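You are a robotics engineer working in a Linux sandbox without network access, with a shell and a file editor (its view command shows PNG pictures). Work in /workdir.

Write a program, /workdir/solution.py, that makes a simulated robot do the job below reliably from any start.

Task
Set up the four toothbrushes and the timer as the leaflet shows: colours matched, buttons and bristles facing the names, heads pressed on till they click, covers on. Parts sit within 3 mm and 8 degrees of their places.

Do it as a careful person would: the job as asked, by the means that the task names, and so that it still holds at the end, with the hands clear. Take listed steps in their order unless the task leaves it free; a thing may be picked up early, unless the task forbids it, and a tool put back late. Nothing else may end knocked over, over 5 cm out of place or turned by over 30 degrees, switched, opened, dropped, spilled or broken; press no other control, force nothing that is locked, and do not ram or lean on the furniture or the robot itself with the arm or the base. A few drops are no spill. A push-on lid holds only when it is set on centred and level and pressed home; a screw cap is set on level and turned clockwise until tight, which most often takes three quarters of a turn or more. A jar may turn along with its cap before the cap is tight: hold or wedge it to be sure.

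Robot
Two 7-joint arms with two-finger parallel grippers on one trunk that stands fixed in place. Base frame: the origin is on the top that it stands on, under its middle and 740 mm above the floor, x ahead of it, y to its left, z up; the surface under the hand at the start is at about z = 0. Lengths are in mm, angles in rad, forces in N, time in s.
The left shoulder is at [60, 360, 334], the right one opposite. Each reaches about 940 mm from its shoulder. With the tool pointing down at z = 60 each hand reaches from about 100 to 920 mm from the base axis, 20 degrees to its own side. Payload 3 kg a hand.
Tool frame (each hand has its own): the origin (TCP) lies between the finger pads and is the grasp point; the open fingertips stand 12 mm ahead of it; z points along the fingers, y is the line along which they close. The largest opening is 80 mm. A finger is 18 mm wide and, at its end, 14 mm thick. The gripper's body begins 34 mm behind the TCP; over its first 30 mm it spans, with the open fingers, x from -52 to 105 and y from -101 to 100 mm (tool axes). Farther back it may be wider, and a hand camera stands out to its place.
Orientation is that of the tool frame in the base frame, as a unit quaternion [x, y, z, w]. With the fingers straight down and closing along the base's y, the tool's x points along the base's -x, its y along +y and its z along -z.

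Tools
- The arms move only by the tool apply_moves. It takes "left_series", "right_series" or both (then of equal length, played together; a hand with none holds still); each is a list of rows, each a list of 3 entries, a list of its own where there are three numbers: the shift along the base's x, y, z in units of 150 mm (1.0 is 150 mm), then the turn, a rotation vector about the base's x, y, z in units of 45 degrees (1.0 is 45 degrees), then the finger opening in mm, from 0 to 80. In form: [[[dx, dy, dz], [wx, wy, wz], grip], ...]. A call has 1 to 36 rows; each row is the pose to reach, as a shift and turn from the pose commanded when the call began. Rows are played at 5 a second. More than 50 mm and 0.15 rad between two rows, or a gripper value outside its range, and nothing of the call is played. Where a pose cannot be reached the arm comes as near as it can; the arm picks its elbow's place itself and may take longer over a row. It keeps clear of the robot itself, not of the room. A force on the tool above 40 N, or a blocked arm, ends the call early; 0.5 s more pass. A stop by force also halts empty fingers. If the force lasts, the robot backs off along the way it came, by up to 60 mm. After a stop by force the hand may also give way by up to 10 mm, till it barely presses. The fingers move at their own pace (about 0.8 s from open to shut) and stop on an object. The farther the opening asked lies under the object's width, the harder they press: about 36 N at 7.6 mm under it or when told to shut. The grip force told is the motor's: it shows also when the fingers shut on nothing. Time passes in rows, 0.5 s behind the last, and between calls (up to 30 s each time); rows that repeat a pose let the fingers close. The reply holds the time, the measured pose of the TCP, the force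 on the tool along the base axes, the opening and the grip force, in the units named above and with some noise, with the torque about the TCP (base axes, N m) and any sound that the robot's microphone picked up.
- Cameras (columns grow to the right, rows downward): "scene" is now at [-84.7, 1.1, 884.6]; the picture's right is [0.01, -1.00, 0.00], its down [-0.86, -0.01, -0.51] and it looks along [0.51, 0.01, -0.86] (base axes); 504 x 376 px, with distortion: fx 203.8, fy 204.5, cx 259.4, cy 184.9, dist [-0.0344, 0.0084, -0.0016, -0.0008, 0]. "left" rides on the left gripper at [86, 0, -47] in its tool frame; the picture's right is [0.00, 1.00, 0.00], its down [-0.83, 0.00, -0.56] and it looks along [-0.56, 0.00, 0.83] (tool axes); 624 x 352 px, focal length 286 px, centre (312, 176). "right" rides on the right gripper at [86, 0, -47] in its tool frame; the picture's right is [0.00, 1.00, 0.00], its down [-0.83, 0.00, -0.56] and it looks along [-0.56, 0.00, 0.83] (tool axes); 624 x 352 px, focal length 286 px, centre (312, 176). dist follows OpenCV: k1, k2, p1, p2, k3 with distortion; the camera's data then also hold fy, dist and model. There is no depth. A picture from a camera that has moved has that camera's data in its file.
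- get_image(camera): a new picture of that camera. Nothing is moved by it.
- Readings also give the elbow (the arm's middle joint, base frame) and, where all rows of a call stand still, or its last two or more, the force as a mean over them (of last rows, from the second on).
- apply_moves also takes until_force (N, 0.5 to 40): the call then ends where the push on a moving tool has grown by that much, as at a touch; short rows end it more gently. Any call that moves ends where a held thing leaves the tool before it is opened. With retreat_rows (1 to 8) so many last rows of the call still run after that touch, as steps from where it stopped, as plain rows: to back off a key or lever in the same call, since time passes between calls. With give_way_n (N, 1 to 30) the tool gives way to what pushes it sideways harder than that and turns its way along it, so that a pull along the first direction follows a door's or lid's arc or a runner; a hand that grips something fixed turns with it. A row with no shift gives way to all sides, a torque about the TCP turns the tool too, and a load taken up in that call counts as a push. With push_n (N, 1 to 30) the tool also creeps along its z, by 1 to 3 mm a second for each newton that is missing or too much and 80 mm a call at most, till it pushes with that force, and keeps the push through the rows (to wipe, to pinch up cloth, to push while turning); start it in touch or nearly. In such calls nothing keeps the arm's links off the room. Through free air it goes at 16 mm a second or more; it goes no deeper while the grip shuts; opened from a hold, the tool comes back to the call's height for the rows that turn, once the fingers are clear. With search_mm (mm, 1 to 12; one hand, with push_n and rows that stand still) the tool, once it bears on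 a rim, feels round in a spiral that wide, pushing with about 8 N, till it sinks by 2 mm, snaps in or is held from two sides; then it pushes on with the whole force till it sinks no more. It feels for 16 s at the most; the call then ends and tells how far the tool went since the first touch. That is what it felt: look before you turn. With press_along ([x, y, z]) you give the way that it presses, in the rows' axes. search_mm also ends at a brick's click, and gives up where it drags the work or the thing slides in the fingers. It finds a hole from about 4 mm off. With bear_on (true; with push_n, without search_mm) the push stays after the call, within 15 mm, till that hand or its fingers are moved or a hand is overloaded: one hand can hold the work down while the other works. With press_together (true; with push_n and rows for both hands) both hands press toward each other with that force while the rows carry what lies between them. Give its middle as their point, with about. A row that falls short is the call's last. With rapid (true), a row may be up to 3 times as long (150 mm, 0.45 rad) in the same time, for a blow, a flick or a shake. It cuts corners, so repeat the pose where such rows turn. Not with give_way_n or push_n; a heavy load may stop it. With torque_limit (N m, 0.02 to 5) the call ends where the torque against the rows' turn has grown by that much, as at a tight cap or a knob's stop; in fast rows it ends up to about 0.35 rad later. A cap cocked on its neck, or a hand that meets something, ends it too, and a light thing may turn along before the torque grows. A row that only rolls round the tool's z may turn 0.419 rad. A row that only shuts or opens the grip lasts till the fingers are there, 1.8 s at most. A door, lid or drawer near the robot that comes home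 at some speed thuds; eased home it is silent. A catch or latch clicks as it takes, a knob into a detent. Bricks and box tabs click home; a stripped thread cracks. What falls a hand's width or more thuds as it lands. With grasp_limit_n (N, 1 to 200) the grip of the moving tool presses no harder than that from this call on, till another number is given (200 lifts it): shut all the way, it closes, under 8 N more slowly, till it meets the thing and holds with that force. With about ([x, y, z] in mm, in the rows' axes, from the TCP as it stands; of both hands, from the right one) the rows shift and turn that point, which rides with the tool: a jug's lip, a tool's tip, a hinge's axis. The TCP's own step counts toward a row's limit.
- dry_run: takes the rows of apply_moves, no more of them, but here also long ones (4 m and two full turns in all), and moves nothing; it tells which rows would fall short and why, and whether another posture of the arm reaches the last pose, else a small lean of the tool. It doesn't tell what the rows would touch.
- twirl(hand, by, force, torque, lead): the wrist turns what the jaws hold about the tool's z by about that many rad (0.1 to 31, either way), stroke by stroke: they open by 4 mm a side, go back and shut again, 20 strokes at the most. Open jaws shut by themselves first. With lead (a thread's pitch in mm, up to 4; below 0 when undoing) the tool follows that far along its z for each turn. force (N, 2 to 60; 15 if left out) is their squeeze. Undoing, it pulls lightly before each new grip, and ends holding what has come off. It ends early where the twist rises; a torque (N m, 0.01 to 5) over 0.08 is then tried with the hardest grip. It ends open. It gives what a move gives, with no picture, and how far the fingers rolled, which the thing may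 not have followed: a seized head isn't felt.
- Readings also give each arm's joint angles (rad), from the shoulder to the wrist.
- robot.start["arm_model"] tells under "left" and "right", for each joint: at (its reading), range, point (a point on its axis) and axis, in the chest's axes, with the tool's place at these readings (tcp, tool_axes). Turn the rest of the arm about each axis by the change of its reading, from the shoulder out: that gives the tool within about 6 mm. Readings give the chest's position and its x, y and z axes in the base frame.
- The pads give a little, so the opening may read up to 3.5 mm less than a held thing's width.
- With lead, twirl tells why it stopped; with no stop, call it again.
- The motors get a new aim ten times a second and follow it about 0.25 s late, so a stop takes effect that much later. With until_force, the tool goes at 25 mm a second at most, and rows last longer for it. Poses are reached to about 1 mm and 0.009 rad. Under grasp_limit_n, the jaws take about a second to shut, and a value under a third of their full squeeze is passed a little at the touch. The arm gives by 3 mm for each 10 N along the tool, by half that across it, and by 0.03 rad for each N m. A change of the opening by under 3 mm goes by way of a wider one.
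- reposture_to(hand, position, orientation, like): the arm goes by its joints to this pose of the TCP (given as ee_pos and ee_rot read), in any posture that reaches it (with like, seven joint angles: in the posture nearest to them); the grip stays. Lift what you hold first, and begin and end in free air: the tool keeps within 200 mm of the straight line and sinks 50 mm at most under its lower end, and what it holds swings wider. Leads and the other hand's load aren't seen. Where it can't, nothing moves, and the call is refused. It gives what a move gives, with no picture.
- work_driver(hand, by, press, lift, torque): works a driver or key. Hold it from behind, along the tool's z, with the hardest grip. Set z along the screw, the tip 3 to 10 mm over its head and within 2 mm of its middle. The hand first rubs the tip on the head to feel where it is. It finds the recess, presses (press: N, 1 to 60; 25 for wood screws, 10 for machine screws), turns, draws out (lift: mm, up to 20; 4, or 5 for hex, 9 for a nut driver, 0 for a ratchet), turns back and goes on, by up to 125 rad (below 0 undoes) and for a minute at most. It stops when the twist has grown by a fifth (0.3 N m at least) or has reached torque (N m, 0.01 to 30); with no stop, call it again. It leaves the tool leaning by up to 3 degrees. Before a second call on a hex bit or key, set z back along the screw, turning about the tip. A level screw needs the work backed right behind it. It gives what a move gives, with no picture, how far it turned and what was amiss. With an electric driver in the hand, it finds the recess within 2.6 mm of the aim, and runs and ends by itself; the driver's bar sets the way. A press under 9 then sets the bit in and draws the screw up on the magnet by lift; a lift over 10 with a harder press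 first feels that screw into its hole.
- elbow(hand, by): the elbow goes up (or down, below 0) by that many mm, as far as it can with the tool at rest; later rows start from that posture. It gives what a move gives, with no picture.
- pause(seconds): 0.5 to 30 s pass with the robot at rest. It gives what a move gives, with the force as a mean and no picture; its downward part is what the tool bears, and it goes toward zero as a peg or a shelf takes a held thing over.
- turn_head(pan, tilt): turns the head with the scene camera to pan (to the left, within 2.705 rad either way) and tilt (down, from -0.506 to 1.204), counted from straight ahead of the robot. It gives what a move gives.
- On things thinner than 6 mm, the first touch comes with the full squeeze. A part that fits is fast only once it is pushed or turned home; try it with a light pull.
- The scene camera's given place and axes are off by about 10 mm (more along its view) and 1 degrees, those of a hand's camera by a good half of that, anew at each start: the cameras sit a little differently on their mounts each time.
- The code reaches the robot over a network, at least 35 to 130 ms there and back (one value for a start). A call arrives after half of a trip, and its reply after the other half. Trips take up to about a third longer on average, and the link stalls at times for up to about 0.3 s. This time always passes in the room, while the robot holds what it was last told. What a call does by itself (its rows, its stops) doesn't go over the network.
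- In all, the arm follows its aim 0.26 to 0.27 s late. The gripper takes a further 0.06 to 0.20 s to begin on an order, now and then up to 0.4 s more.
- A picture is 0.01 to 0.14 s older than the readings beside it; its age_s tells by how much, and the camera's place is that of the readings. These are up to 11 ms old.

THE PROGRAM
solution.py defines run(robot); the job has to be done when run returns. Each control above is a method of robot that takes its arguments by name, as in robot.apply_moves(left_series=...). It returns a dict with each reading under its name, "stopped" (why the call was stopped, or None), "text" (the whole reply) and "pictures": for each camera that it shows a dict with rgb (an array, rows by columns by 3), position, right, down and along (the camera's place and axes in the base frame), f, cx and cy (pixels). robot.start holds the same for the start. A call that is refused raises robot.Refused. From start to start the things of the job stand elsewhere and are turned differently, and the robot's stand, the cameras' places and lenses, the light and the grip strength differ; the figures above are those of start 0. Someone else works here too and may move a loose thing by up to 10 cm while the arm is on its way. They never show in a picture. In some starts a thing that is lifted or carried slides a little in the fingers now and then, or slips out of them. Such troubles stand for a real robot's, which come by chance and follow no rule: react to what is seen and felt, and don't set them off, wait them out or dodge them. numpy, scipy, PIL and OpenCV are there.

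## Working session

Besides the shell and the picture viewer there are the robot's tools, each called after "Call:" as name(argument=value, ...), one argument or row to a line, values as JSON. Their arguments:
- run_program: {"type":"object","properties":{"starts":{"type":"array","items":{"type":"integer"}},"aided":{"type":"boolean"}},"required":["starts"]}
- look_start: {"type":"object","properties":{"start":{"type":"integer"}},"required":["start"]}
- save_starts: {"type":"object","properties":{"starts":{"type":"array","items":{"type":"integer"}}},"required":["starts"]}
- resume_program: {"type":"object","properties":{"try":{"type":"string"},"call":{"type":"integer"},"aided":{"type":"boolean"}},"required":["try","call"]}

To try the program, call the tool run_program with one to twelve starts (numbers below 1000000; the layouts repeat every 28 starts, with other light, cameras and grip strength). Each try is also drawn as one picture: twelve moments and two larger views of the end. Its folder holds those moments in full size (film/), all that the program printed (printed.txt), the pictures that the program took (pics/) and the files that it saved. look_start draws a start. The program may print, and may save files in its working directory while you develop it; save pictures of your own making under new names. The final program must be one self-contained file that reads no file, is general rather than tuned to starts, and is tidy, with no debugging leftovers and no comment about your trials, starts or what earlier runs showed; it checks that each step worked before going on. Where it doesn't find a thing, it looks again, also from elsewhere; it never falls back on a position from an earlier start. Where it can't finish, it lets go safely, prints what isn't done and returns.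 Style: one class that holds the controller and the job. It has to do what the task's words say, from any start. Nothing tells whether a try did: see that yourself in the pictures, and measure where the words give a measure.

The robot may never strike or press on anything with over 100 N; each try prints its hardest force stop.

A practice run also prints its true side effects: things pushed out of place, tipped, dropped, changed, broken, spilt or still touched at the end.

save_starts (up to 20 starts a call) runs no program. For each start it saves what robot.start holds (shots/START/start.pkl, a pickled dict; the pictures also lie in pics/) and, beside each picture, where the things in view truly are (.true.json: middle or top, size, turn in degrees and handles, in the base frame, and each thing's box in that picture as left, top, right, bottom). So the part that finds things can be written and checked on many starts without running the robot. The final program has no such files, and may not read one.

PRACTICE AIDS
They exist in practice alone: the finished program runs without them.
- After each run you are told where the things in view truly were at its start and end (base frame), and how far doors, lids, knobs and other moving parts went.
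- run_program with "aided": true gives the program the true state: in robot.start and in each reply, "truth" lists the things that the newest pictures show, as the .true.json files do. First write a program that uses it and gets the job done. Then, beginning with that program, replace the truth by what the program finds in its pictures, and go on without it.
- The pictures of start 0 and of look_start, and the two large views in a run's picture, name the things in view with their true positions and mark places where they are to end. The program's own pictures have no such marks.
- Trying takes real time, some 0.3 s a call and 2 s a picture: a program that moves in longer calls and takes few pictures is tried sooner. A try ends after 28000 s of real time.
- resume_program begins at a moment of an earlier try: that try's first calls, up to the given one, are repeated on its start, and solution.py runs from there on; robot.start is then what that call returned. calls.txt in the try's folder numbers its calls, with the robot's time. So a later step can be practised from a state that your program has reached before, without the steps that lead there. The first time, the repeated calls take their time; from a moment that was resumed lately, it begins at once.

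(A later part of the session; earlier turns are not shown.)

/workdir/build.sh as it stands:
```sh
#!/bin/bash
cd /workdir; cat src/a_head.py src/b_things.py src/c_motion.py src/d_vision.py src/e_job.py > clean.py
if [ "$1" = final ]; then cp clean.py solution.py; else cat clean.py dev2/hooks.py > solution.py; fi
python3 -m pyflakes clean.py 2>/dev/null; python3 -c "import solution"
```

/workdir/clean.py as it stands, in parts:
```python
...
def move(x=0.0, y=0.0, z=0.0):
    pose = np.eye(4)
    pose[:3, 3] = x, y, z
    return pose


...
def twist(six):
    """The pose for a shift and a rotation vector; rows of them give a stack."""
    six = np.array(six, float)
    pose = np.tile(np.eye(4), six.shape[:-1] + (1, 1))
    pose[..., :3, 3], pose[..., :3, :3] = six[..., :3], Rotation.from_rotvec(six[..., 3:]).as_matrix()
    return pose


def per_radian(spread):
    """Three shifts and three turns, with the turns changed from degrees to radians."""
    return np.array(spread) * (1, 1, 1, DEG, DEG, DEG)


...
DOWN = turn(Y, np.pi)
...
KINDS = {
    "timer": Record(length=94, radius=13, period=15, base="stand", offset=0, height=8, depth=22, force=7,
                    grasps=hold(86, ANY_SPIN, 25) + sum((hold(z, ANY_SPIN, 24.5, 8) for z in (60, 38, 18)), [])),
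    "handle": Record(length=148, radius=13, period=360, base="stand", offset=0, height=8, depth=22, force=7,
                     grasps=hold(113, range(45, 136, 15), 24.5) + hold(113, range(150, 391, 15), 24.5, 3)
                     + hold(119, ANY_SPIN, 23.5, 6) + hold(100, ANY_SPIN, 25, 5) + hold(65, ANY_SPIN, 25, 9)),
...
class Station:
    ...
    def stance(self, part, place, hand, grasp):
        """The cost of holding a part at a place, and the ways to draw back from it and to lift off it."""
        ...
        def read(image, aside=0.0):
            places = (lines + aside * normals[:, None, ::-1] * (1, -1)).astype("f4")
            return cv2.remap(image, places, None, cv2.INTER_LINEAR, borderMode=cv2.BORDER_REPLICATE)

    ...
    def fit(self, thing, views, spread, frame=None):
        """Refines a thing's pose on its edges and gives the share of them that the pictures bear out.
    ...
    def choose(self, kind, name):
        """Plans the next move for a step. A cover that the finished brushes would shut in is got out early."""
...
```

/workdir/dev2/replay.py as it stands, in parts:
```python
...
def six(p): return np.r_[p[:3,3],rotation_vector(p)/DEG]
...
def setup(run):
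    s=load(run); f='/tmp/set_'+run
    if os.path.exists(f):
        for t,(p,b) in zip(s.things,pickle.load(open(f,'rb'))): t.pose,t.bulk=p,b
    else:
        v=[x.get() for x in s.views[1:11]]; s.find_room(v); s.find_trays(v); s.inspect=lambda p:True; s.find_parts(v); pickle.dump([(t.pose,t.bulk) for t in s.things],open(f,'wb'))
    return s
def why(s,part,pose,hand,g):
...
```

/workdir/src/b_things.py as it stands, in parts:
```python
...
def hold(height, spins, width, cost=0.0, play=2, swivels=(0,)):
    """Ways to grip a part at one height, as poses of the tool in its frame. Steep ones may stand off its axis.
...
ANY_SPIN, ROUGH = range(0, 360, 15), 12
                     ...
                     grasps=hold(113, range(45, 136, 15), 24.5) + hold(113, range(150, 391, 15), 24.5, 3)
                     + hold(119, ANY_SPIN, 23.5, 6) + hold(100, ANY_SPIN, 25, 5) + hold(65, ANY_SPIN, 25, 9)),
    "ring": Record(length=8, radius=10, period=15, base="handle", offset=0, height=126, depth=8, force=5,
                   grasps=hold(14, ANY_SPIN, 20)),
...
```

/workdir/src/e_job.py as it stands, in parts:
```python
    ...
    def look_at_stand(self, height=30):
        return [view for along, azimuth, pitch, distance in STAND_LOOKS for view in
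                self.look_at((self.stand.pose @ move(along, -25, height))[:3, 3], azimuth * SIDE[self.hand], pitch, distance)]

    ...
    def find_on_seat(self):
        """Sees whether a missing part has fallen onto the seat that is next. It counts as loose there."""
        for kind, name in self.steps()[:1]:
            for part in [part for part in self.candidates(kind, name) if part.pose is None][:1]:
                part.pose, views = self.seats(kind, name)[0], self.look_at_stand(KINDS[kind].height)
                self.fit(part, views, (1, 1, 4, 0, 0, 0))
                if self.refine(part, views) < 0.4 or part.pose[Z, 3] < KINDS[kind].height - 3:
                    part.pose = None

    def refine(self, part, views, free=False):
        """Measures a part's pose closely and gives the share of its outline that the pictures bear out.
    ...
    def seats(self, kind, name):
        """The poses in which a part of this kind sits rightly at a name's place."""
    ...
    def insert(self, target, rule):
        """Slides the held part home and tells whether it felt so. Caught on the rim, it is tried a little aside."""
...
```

```bash
cd /workdir && python3 - <<'E'
def sub(f,a,b):
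    s=open(f).read(); assert s.count(a)==1,(f,a,s.count(a)); open(f,'w').write(s.replace(a,b))
sub('src/e_job.py','''                part.pose, views = self.seats(kind, name)[0], self.look_at_stand(KINDS[kind].height)
                self.fit(part, views, (1, 1, 4, 0, 0, 0))
                if self.refine(part, views) < 0.4 or part.pose[Z, 3] < KINDS[kind].height - 3:
                    part.pose = None
''','''                seat, views, found = self.seats(kind, name)[0], self.look_at_stand(KINDS[kind].height), [(0.4, None)]
                for part.pose in (seat, move(z=7) @ seat, move(z=14) @ seat):
                    self.fit(part, views, (1, 1, 3, 0, 0, 0))
                    found.append((self.refine(part, views) * (part.pose[Z, 3] > seat[Z, 3] - 3), part.pose))
                part.pose = max(found, key=lambda option: option[0])[1]
''')
E
./build.sh; cat > /tmp/t6.py <<'E'
import sys,re,collections; sys.path.insert(0,'/workdir/dev2')
from replay import *
s=setup('028_start4026'); s.hand='left'; s.state=s.views[97].state
P={(p.kind,p.colour):p for p in s.parts}
for k in (('timer','purple'),('handle','blue'),('handle','pink')): P[k].seat=k[1]; P[k].pose=s.seats(*k)[0]
part=P['handle','green']; part.pose=twist(per_radian([355.7,232.2,28.7,74.9,70.2,-42.1]))
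holds=s.holds(part); C=collections.Counter()
for hand,g in holds:
    t=part.pose@g.pose
    if t[Z,Z]>-.17 or abs(t[Z,Y])>.35: continue
    w=why(s,part,part.pose,hand,g); C[hand,round(g.pose[Z,3]),w]+=1
    if w=='ok': print(hand,six(g.pose@DOWN),s.stance(part,part.pose,hand,g).cost)
print(sorted(C.items()))
print(six(s.leaflet.pose))
E
python3 /tmp/t6.py; python3 dev2/replay.py 028_start4026 1 2 95 96 97 81
```

```text
[(('left', 65, 'handle0'), 48), (('left', 65, 'leaflet0'), 14), (('left', 65, 'stand0'), 4), (('left', 65, 'table0'), 12), (('left', 100, 'handle0'), 15), (('left', 100, 'leaflet0'), 38), (('left', 100, 'stand0'), 9), (('left', 100, 'table0'), 16), (('left', 113, 'handle0'), 6), (('left', 113, 'leaflet0'), 47), (('left', 113, 'stand0'), 12), (('left', 113, 'table0'), 13), (('left', 119, 'handle0'), 4), (('left', 119, 'leaflet0'), 49), (('left', 119, 'stand0'), 12), (('left', 119, 'table0'), 13), (('right', 65, 'handle0'), 42), (('right', 65, 'leaflet0'), 14), (('right', 65, 'noik0'), 12), (('right', 65, 'stand0'), 1), (('right', 65, 'table0'), 9), (('right', 100, 'handle0'), 12), (('right', 100, 'leaflet0'), 38), (('right', 100, 'noik0'), 12), (('right', 100, 'stand0'), 6), (('right', 100, 'table0'), 10), (('right', 113, 'leaflet0'), 47), (('right', 113, 'noik0'), 12), (('right', 113, 'stand0'), 12), (('right', 113, 'table0'), 7), (('right', 119, 'leaflet0'), 47), (('right', 119, 'noik0'), 12), (('right', 119, 'stand0'), 12), (('right', 119, 'table0'), 7)]
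[437.98 -19.7   -0.    -0.    -0.   -91.54]
```

View /tmp/a.png

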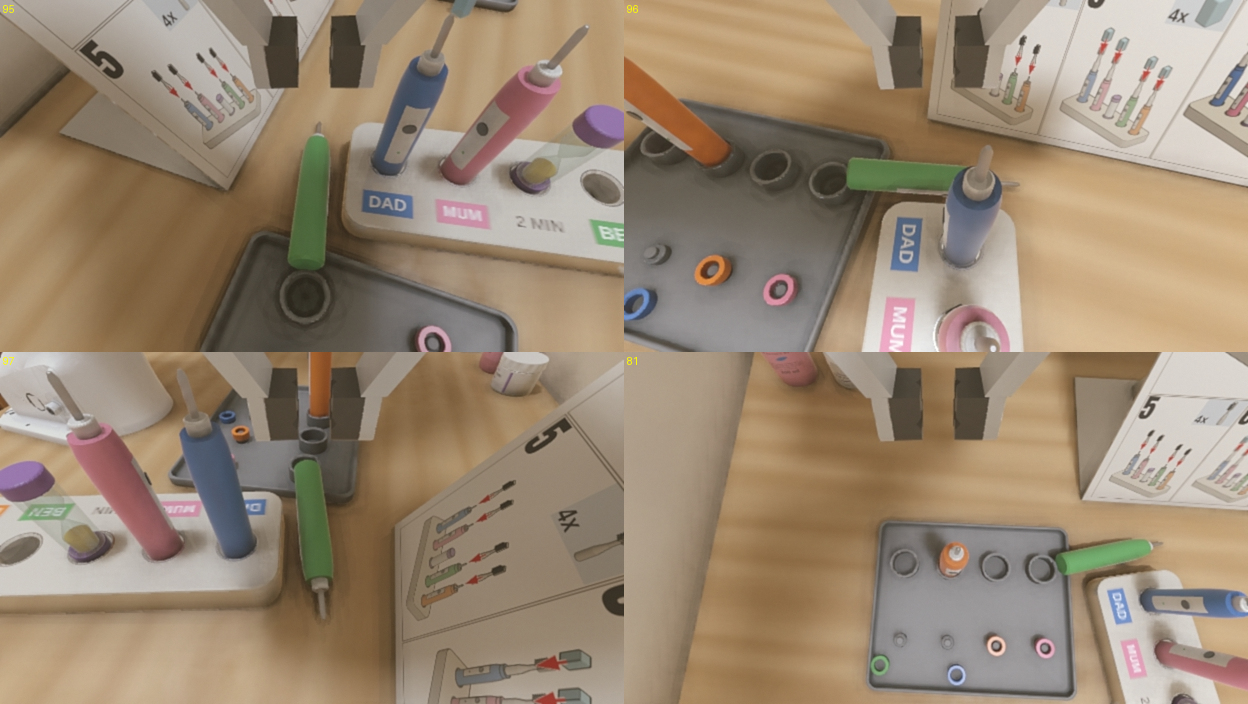

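```bash
cd /workdir && python3 - <<'E'
def sub(f,a,b):
    s=open(f).read(); assert s.count(a)==1,(f,a,s.count(a)); open(f,'w').write(s.replace(a,b))
sub('src/b_things.py','''hold(100, ANY_SPIN, 25, 5) + hold(65, ANY_SPIN, 25, 9)),''','''hold(100, ANY_SPIN, 25, 5) + hold(65, ANY_SPIN, 25, 9)
                     + hold(25, ANY_SPIN, 25, ROUGH)),''')
E
./build.sh; cat >> /tmp/t6.py <<'E'
t0=time.time(); r=s.choose('handle','green'); print(r.hand,r.name,r.cost,six(r.grasp.pose@DOWN),six(r.target),time.time()-t0)
E
python3 /tmp/t6.py 2>&1 | cut -c1-400 | tail -12
```

```text
left [ -7.79   4.5   25.   -23.51 -87.75 -23.51] 3.4633013534463863
left [ -4.83   1.29  25.   -11.77 -89.44 -11.77] 4.119464182559424
left [ -8.69   2.33  25.   -11.77 -89.44 -11.77] 3.4797841863548915
right [  -7.79    4.5    25.   -110.4    29.58  110.4 ] 5.730453922972057
right [  -4.83    1.29   25.   -119.27   15.7   119.27] 5.887467775380957
right [  -8.69    2.33   25.   -119.27   15.7   119.27] 5.2333737755755
right [ -7.79   4.5   25.   -23.51 -87.75 -23.51] 7.074788010631817
right [ -4.83   1.29  25.   -11.77 -89.44 -11.77] 7.746402471831225
right [ -8.69   2.33  25.   -11.77 -89.44 -11.77] 7.1162332141904905
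[(('left', 25, 'handle0'), 54), (('left', 25, 'leaflet0'), 1), (('left', 25, 'ok'), 6), (('left', 25, 'self0'), 1), (('left', 25, 'stand0'), 3), (('left', 25, 'table0'), 9), (('left', 25, 'tray0'), 4), (('left', 65, 'handle0'), 48), (('left', 65, 'leaflet0'), 14), (('left', 65, 'stand0'), 4), (('left', 65, 'table0'), 12), (('left', 100, 'handle0'), 15), (('left', 100, 'leaflet0'), 38), (('left', 1
[437.98 -19.7   -0.    -0.    -0.   -91.54]
left None 20.900523833971558 [  -8.69    2.33   25.   -119.27   15.7   119.27] [500.   286.    13.   -59.82  82.3   82.3 ] 21.154888153076172
```

Call:
save_starts(
  starts=[6000,6001,6002,6003,6004,6005,6006,6007,6008,6009,6010,6011,6012,6013,6014,6015,6016,6017,6018,6019],
)

```text
shots/6000: start.pkl, pics/000_scene.true.json, pics/000_right.true.json, pics/000_left.true.json
shots/6001: start.pkl, pics/000_scene.true.json, pics/000_right.true.json, pics/000_left.true.json
shots/6002: start.pkl, pics/000_scene.true.json, pics/000_right.true.json, pics/000_left.true.json
shots/6003: start.pkl, pics/000_scene.true.json, pics/000_right.true.json, pics/000_left.true.json
shots/6004: start.pkl, pics/000_scene.true.json, pics/000_right.true.json, pics/000_left.true.json
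shots/6005: start.pkl, pics/000_scene.true.json, pics/000_right.true.json, pics/000_left.true.json
shots/6006: start.pkl, pics/000_scene.true.json, pics/000_right.true.json, pics/000_left.true.json
shots/6007: start.pkl, pics/000_scene.true.json, pics/000_right.true.json, pics/000_left.true.json
shots/6008: start.pkl, pics/000_scene.true.json, pics/000_right.true.json, pics/000_left.true.json
shots/6009: start.pkl, pics/000_scene.true.json, pics/000_right.true.json, pics/000_left.true.json
shots/6010: start.pkl, pics/000_scene.true.json, pics/000_right.true.json, pics/000_left.true.json
shots/6011: start.pkl, pics/000_scene.true.json, pics/000_right.true.json, pics/000_left.true.json
shots/6012: start.pkl, pics/000_scene.true.json, pics/000_right.true.json, pics/000_left.true.json
shots/6013: start.pkl, pics/000_scene.true.json, pics/000_right.true.json, pics/000_left.true.json
shots/6014: start.pkl, pics/000_scene.true.json, pics/000_right.true.json, pics/000_left.true.json
shots/6015: start.pkl, pics/000_scene.true.json, pics/000_right.true.json, pics/000_left.true.json
shots/6016: start.pkl, pics/000_scene.true.json, pics/000_right.true.json, pics/000_left.true.json
shots/6017: start.pkl, pics/000_scene.true.json, pics/000_right.true.json, pics/000_left.true.json
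shots/6018: start.pkl, pics/000_scene.true.json, pics/000_right.true.json, pics/000_left.true.json
shots/6019: start.pkl, pics/000_scene.true.json, pics/000_right.true.json, pics/000_left.true.json
```

```bash
cd /workdir; ls shots | wc -l; ls shots/6000 shots/6000/pics
```

```text
52
shots/6000:
pics
start.pkl

shots/6000/pics:
000_left.json
000_left.png
000_left.true.json
000_right.json
000_right.png
000_right.true.json
000_scene.json
000_scene.png
000_scene.true.json
```

Call:
save_starts(
  starts=[6020,6021,6022,6023,6024,6025,6026,6027,6028,6029,6030,6031,6032,6033,6034,6035,6036,6037,6038,6039],
)

```text
shots/6020: start.pkl, pics/000_scene.true.json, pics/000_right.true.json, pics/000_left.true.json
shots/6021: start.pkl, pics/000_scene.true.json, pics/000_right.true.json, pics/000_left.true.json
shots/6022: start.pkl, pics/000_scene.true.json, pics/000_right.true.json, pics/000_left.true.json
shots/6023: start.pkl, pics/000_scene.true.json, pics/000_right.true.json, pics/000_left.true.json
shots/6024: start.pkl, pics/000_scene.true.json, pics/000_right.true.json, pics/000_left.true.json
shots/6025: start.pkl, pics/000_scene.true.json, pics/000_right.true.json, pics/000_left.true.json
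shots/6026: start.pkl, pics/000_scene.true.json, pics/000_right.true.json, pics/000_left.true.json
shots/6027: start.pkl, pics/000_scene.true.json, pics/000_right.true.json, pics/000_left.true.json
shots/6028: start.pkl, pics/000_scene.true.json, pics/000_right.true.json, pics/000_left.true.json
shots/6029: start.pkl, pics/000_scene.true.json, pics/000_right.true.json, pics/000_left.true.json
shots/6030: start.pkl, pics/000_scene.true.json, pics/000_right.true.json, pics/000_left.true.json
shots/6031: start.pkl, pics/000_scene.true.json, pics/000_right.true.json, pics/000_left.true.json
shots/6032: start.pkl, pics/000_scene.true.json, pics/000_right.true.json, pics/000_left.true.json
shots/6033: start.pkl, pics/000_scene.true.json, pics/000_right.true.json, pics/000_left.true.json
shots/6034: start.pkl, pics/000_scene.true.json, pics/000_right.true.json, pics/000_left.true.json
shots/6035: start.pkl, pics/000_scene.true.json, pics/000_right.true.json, pics/000_left.true.json
shots/6036: start.pkl, pics/000_scene.true.json, pics/000_right.true.json, pics/000_left.true.json
shots/6037: start.pkl, pics/000_scene.true.json, pics/000_right.true.json, pics/000_left.true.json
shots/6038: start.pkl, pics/000_scene.true.json, pics/000_right.true.json, pics/000_left.true.json
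shots/6039: start.pkl, pics/000_scene.true.json, pics/000_right.true.json, pics/000_left.true.json
```

Call:
save_starts(
  starts=[6040,6041,6042,6043,6044,6045,6046,6047,6048,6049,6050,6051,6052,6053,6054,6055,6056,6057,6058,6059],
)

```text
shots/6040: start.pkl, pics/000_scene.true.json, pics/000_right.true.json, pics/000_left.true.json
shots/6041: start.pkl, pics/000_scene.true.json, pics/000_right.true.json, pics/000_left.true.json
shots/6042: start.pkl, pics/000_scene.true.json, pics/000_right.true.json, pics/000_left.true.json
shots/6043: start.pkl, pics/000_scene.true.json, pics/000_right.true.json, pics/000_left.true.json
shots/6044: start.pkl, pics/000_scene.true.json, pics/000_right.true.json, pics/000_left.true.json
shots/6045: start.pkl, pics/000_scene.true.json, pics/000_right.true.json, pics/000_left.true.json
shots/6046: start.pkl, pics/000_scene.true.json, pics/000_right.true.json, pics/000_left.true.json
shots/6047: start.pkl, pics/000_scene.true.json, pics/000_right.true.json, pics/000_left.true.json
shots/6048: start.pkl, pics/000_scene.true.json, pics/000_right.true.json, pics/000_left.true.json
shots/6049: start.pkl, pics/000_scene.true.json, pics/000_right.true.json, pics/000_left.true.json
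shots/6050: start.pkl, pics/000_scene.true.json, pics/000_right.true.json, pics/000_left.true.json
shots/6051: start.pkl, pics/000_scene.true.json, pics/000_right.true.json, pics/000_left.true.json
shots/6052: start.pkl, pics/000_scene.true.json, pics/000_right.true.json, pics/000_left.true.json
shots/6053: start.pkl, pics/000_scene.true.json, pics/000_right.true.json, pics/000_left.true.json
shots/6054: start.pkl, pics/000_scene.true.json, pics/000_right.true.json, pics/000_left.true.json
shots/6055: start.pkl, pics/000_scene.true.json, pics/000_right.true.json, pics/000_left.true.json
shots/6056: start.pkl, pics/000_scene.true.json, pics/000_right.true.json, pics/000_left.true.json
shots/6057: start.pkl, pics/000_scene.true.json, pics/000_right.true.json, pics/000_left.true.json
shots/6058: start.pkl, pics/000_scene.true.json, pics/000_right.true.json, pics/000_left.true.json
shots/6059: start.pkl, pics/000_scene.true.json, pics/000_right.true.json, pics/000_left.true.json
```

Call:
save_starts(
  starts=[6060,6061,6062,6063,6064,6065,6066,6067,6068,6069,6070,6071,6072,6073,6074,6075,6076,6077,6078,6079],
)

```text
shots/6060: start.pkl, pics/000_scene.true.json, pics/000_right.true.json, pics/000_left.true.json
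shots/6061: start.pkl, pics/000_scene.true.json, pics/000_right.true.json, pics/000_left.true.json
shots/6062: start.pkl, pics/000_scene.true.json, pics/000_right.true.json, pics/000_left.true.json
shots/6063: start.pkl, pics/000_scene.true.json, pics/000_right.true.json, pics/000_left.true.json
shots/6064: start.pkl, pics/000_scene.true.json, pics/000_right.true.json, pics/000_left.true.json
shots/6065: start.pkl, pics/000_scene.true.json, pics/000_right.true.json, pics/000_left.true.json
shots/6066: start.pkl, pics/000_scene.true.json, pics/000_right.true.json, pics/000_left.true.json
shots/6067: start.pkl, pics/000_scene.true.json, pics/000_right.true.json, pics/000_left.true.json
shots/6068: start.pkl, pics/000_scene.true.json, pics/000_right.true.json, pics/000_left.true.json
shots/6069: start.pkl, pics/000_scene.true.json, pics/000_right.true.json, pics/000_left.true.json
shots/6070: start.pkl, pics/000_scene.true.json, pics/000_right.true.json, pics/000_left.true.json
shots/6071: start.pkl, pics/000_scene.true.json, pics/000_right.true.json, pics/000_left.true.json
shots/6072: start.pkl, pics/000_scene.true.json, pics/000_right.true.json, pics/000_left.true.json
shots/6073: start.pkl, pics/000_scene.true.json, pics/000_right.true.json, pics/000_left.true.json
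shots/6074: start.pkl, pics/000_scene.true.json, pics/000_right.true.json, pics/000_left.true.json
shots/6075: start.pkl, pics/000_scene.true.json, pics/000_right.true.json, pics/000_left.true.json
shots/6076: start.pkl, pics/000_scene.true.json, pics/000_right.true.json, pics/000_left.true.json
shots/6077: start.pkl, pics/000_scene.true.json, pics/000_right.true.json, pics/000_left.true.json
shots/6078: start.pkl, pics/000_scene.true.json, pics/000_right.true.json, pics/000_left.true.json
shots/6079: start.pkl, pics/000_scene.true.json, pics/000_right.true.json, pics/000_left.true.json
```

Call:
save_starts(
  starts=[6080,6081,6082,6083,6084,6085,6086,6087,6088,6089,6090,6091,6092,6093,6094,6095,6096,6097,6098,6099],
)

```text
shots/6080: start.pkl, pics/000_scene.true.json, pics/000_right.true.json, pics/000_left.true.json
shots/6081: start.pkl, pics/000_scene.true.json, pics/000_right.true.json, pics/000_left.true.json
shots/6082: start.pkl, pics/000_scene.true.json, pics/000_right.true.json, pics/000_left.true.json
shots/6083: start.pkl, pics/000_scene.true.json, pics/000_right.true.json, pics/000_left.true.json
shots/6084: start.pkl, pics/000_scene.true.json, pics/000_right.true.json, pics/000_left.true.json
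shots/6085: start.pkl, pics/000_scene.true.json, pics/000_right.true.json, pics/000_left.true.json
shots/6086: start.pkl, pics/000_scene.true.json, pics/000_right.true.json, pics/000_left.true.json
shots/6087: start.pkl, pics/000_scene.true.json, pics/000_right.true.json, pics/000_left.true.json
shots/6088: start.pkl, pics/000_scene.true.json, pics/000_right.true.json, pics/000_left.true.json
shots/6089: start.pkl, pics/000_scene.true.json, pics/000_right.true.json, pics/000_left.true.json
shots/6090: start.pkl, pics/000_scene.true.json, pics/000_right.true.json, pics/000_left.true.json
shots/6091: start.pkl, pics/000_scene.true.json, pics/000_right.true.json, pics/000_left.true.json
shots/6092: start.pkl, pics/000_scene.true.json, pics/000_right.true.json, pics/000_left.true.json
shots/6093: start.pkl, pics/000_scene.true.json, pics/000_right.true.json, pics/000_left.true.json
shots/6094: start.pkl, pics/000_scene.true.json, pics/000_right.true.json, pics/000_left.true.json
shots/6095: start.pkl, pics/000_scene.true.json, pics/000_right.true.json, pics/000_left.true.json
shots/6096: start.pkl, pics/000_scene.true.json, pics/000_right.true.json, pics/000_left.true.json
shots/6097: start.pkl, pics/000_scene.true.json, pics/000_right.true.json, pics/000_left.true.json
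shots/6098: start.pkl, pics/000_scene.true.json, pics/000_right.true.json, pics/000_left.true.json
shots/6099: start.pkl, pics/000_scene.true.json, pics/000_right.true.json, pics/000_left.true.json
```

```bash
cd /workdir && cat > dev2/cams.py <<'E'
import glob,sys,cv2,numpy as np,pickle
from PIL import Image
np.set_printoptions(suppress=True,precision=2,linewidth=170)
R=[];N=[]
for d in sorted(glob.glob('/workdir/shots/6???')):
    for h in ('left','right'):
        im=np.array(Image.open(f'{d}/pics/000_{h}.png').convert('RGB')).astype('f4'); logs=np.log(cv2.GaussianBlur(im,(0,0),.7)+8); s=(logs[...,:2]-logs[...,1:])[::4,::4].reshape(-1,2)
        c=np.median(s[s.sum(1).argsort()[len(s)*2//3:]],0); w=(abs(s-c)<.1).all(1); g=im.mean(2)
        noise=1.48*np.median(abs(g-cv2.GaussianBlur(g,(0,0),1.5)))
        a=np.hypot(*np.gradient(cv2.GaussianBlur(g,(0,0),.5))); b=np.hypot(*np.gradient(cv2.GaussianBlur(g,(0,0),2))); m=b>np.percentile(b,98)
        R.append([*(np.median(s[w],0)-(.19,.27)),np.median(g[::4,::4].ravel()[w]),noise,a[m].mean()/b[m].mean(),(im.max(2)>250).mean()]); N.append(d[-4:]+h[0])
R=np.array(R); print(np.percentile(R,[0,5,50,95,100],axis=0))
for k,n in enumerate('rg gb bright noise sharp clipped'.split()):
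    o=R[:,k].argsort(); print(n,[(N[i],round(float(R[i,k]),2)) for i in np.r_[o[:3],o[-3:]]])
E
python3 dev2/cams.py
```

```text
[[ -0.19  -0.21  73.     0.71   1.34   0.  ]
 [ -0.09  -0.11  92.63   0.78   1.63   0.  ]
 [ -0.01   0.02 113.83   0.94   1.93   0.  ]
 [  0.05   0.09 138.     1.15   2.27   0.  ]
 [  0.08   0.12 154.67   1.36   2.55   0.13]]
rg [('6087r', -0.19), ('6011r', -0.12), ('6017l', -0.11), ('6070l', 0.07), ('6002r', 0.07), ('6085r', 0.08)]
gb [('6040l', -0.21), ('6032r', -0.18), ('6019l', -0.15), ('6002r', 0.11), ('6077r', 0.11), ('6070l', 0.12)]
bright [('6076r', 73.0), ('6084r', 82.33), ('6086l', 84.0), ('6023r', 149.0), ('6069r', 149.33), ('6013l', 154.67)]
noise [('6098l', 0.71), ('6025r', 0.74), ('6027r', 0.75), ('6014r', 1.27), ('6031r', 1.31), ('6060r', 1.36)]
sharp [('6098l', 1.34), ('6025r', 1.43), ('6081r', 1.48), ('6041r', 2.52), ('6089l', 2.52), ('6079l', 2.55)]
clipped [('6000r', 0.0), ('6001l', 0.0), ('6001r', 0.0), ('6049l', 0.01), ('6023r', 0.01), ('6069r', 0.13)]
```

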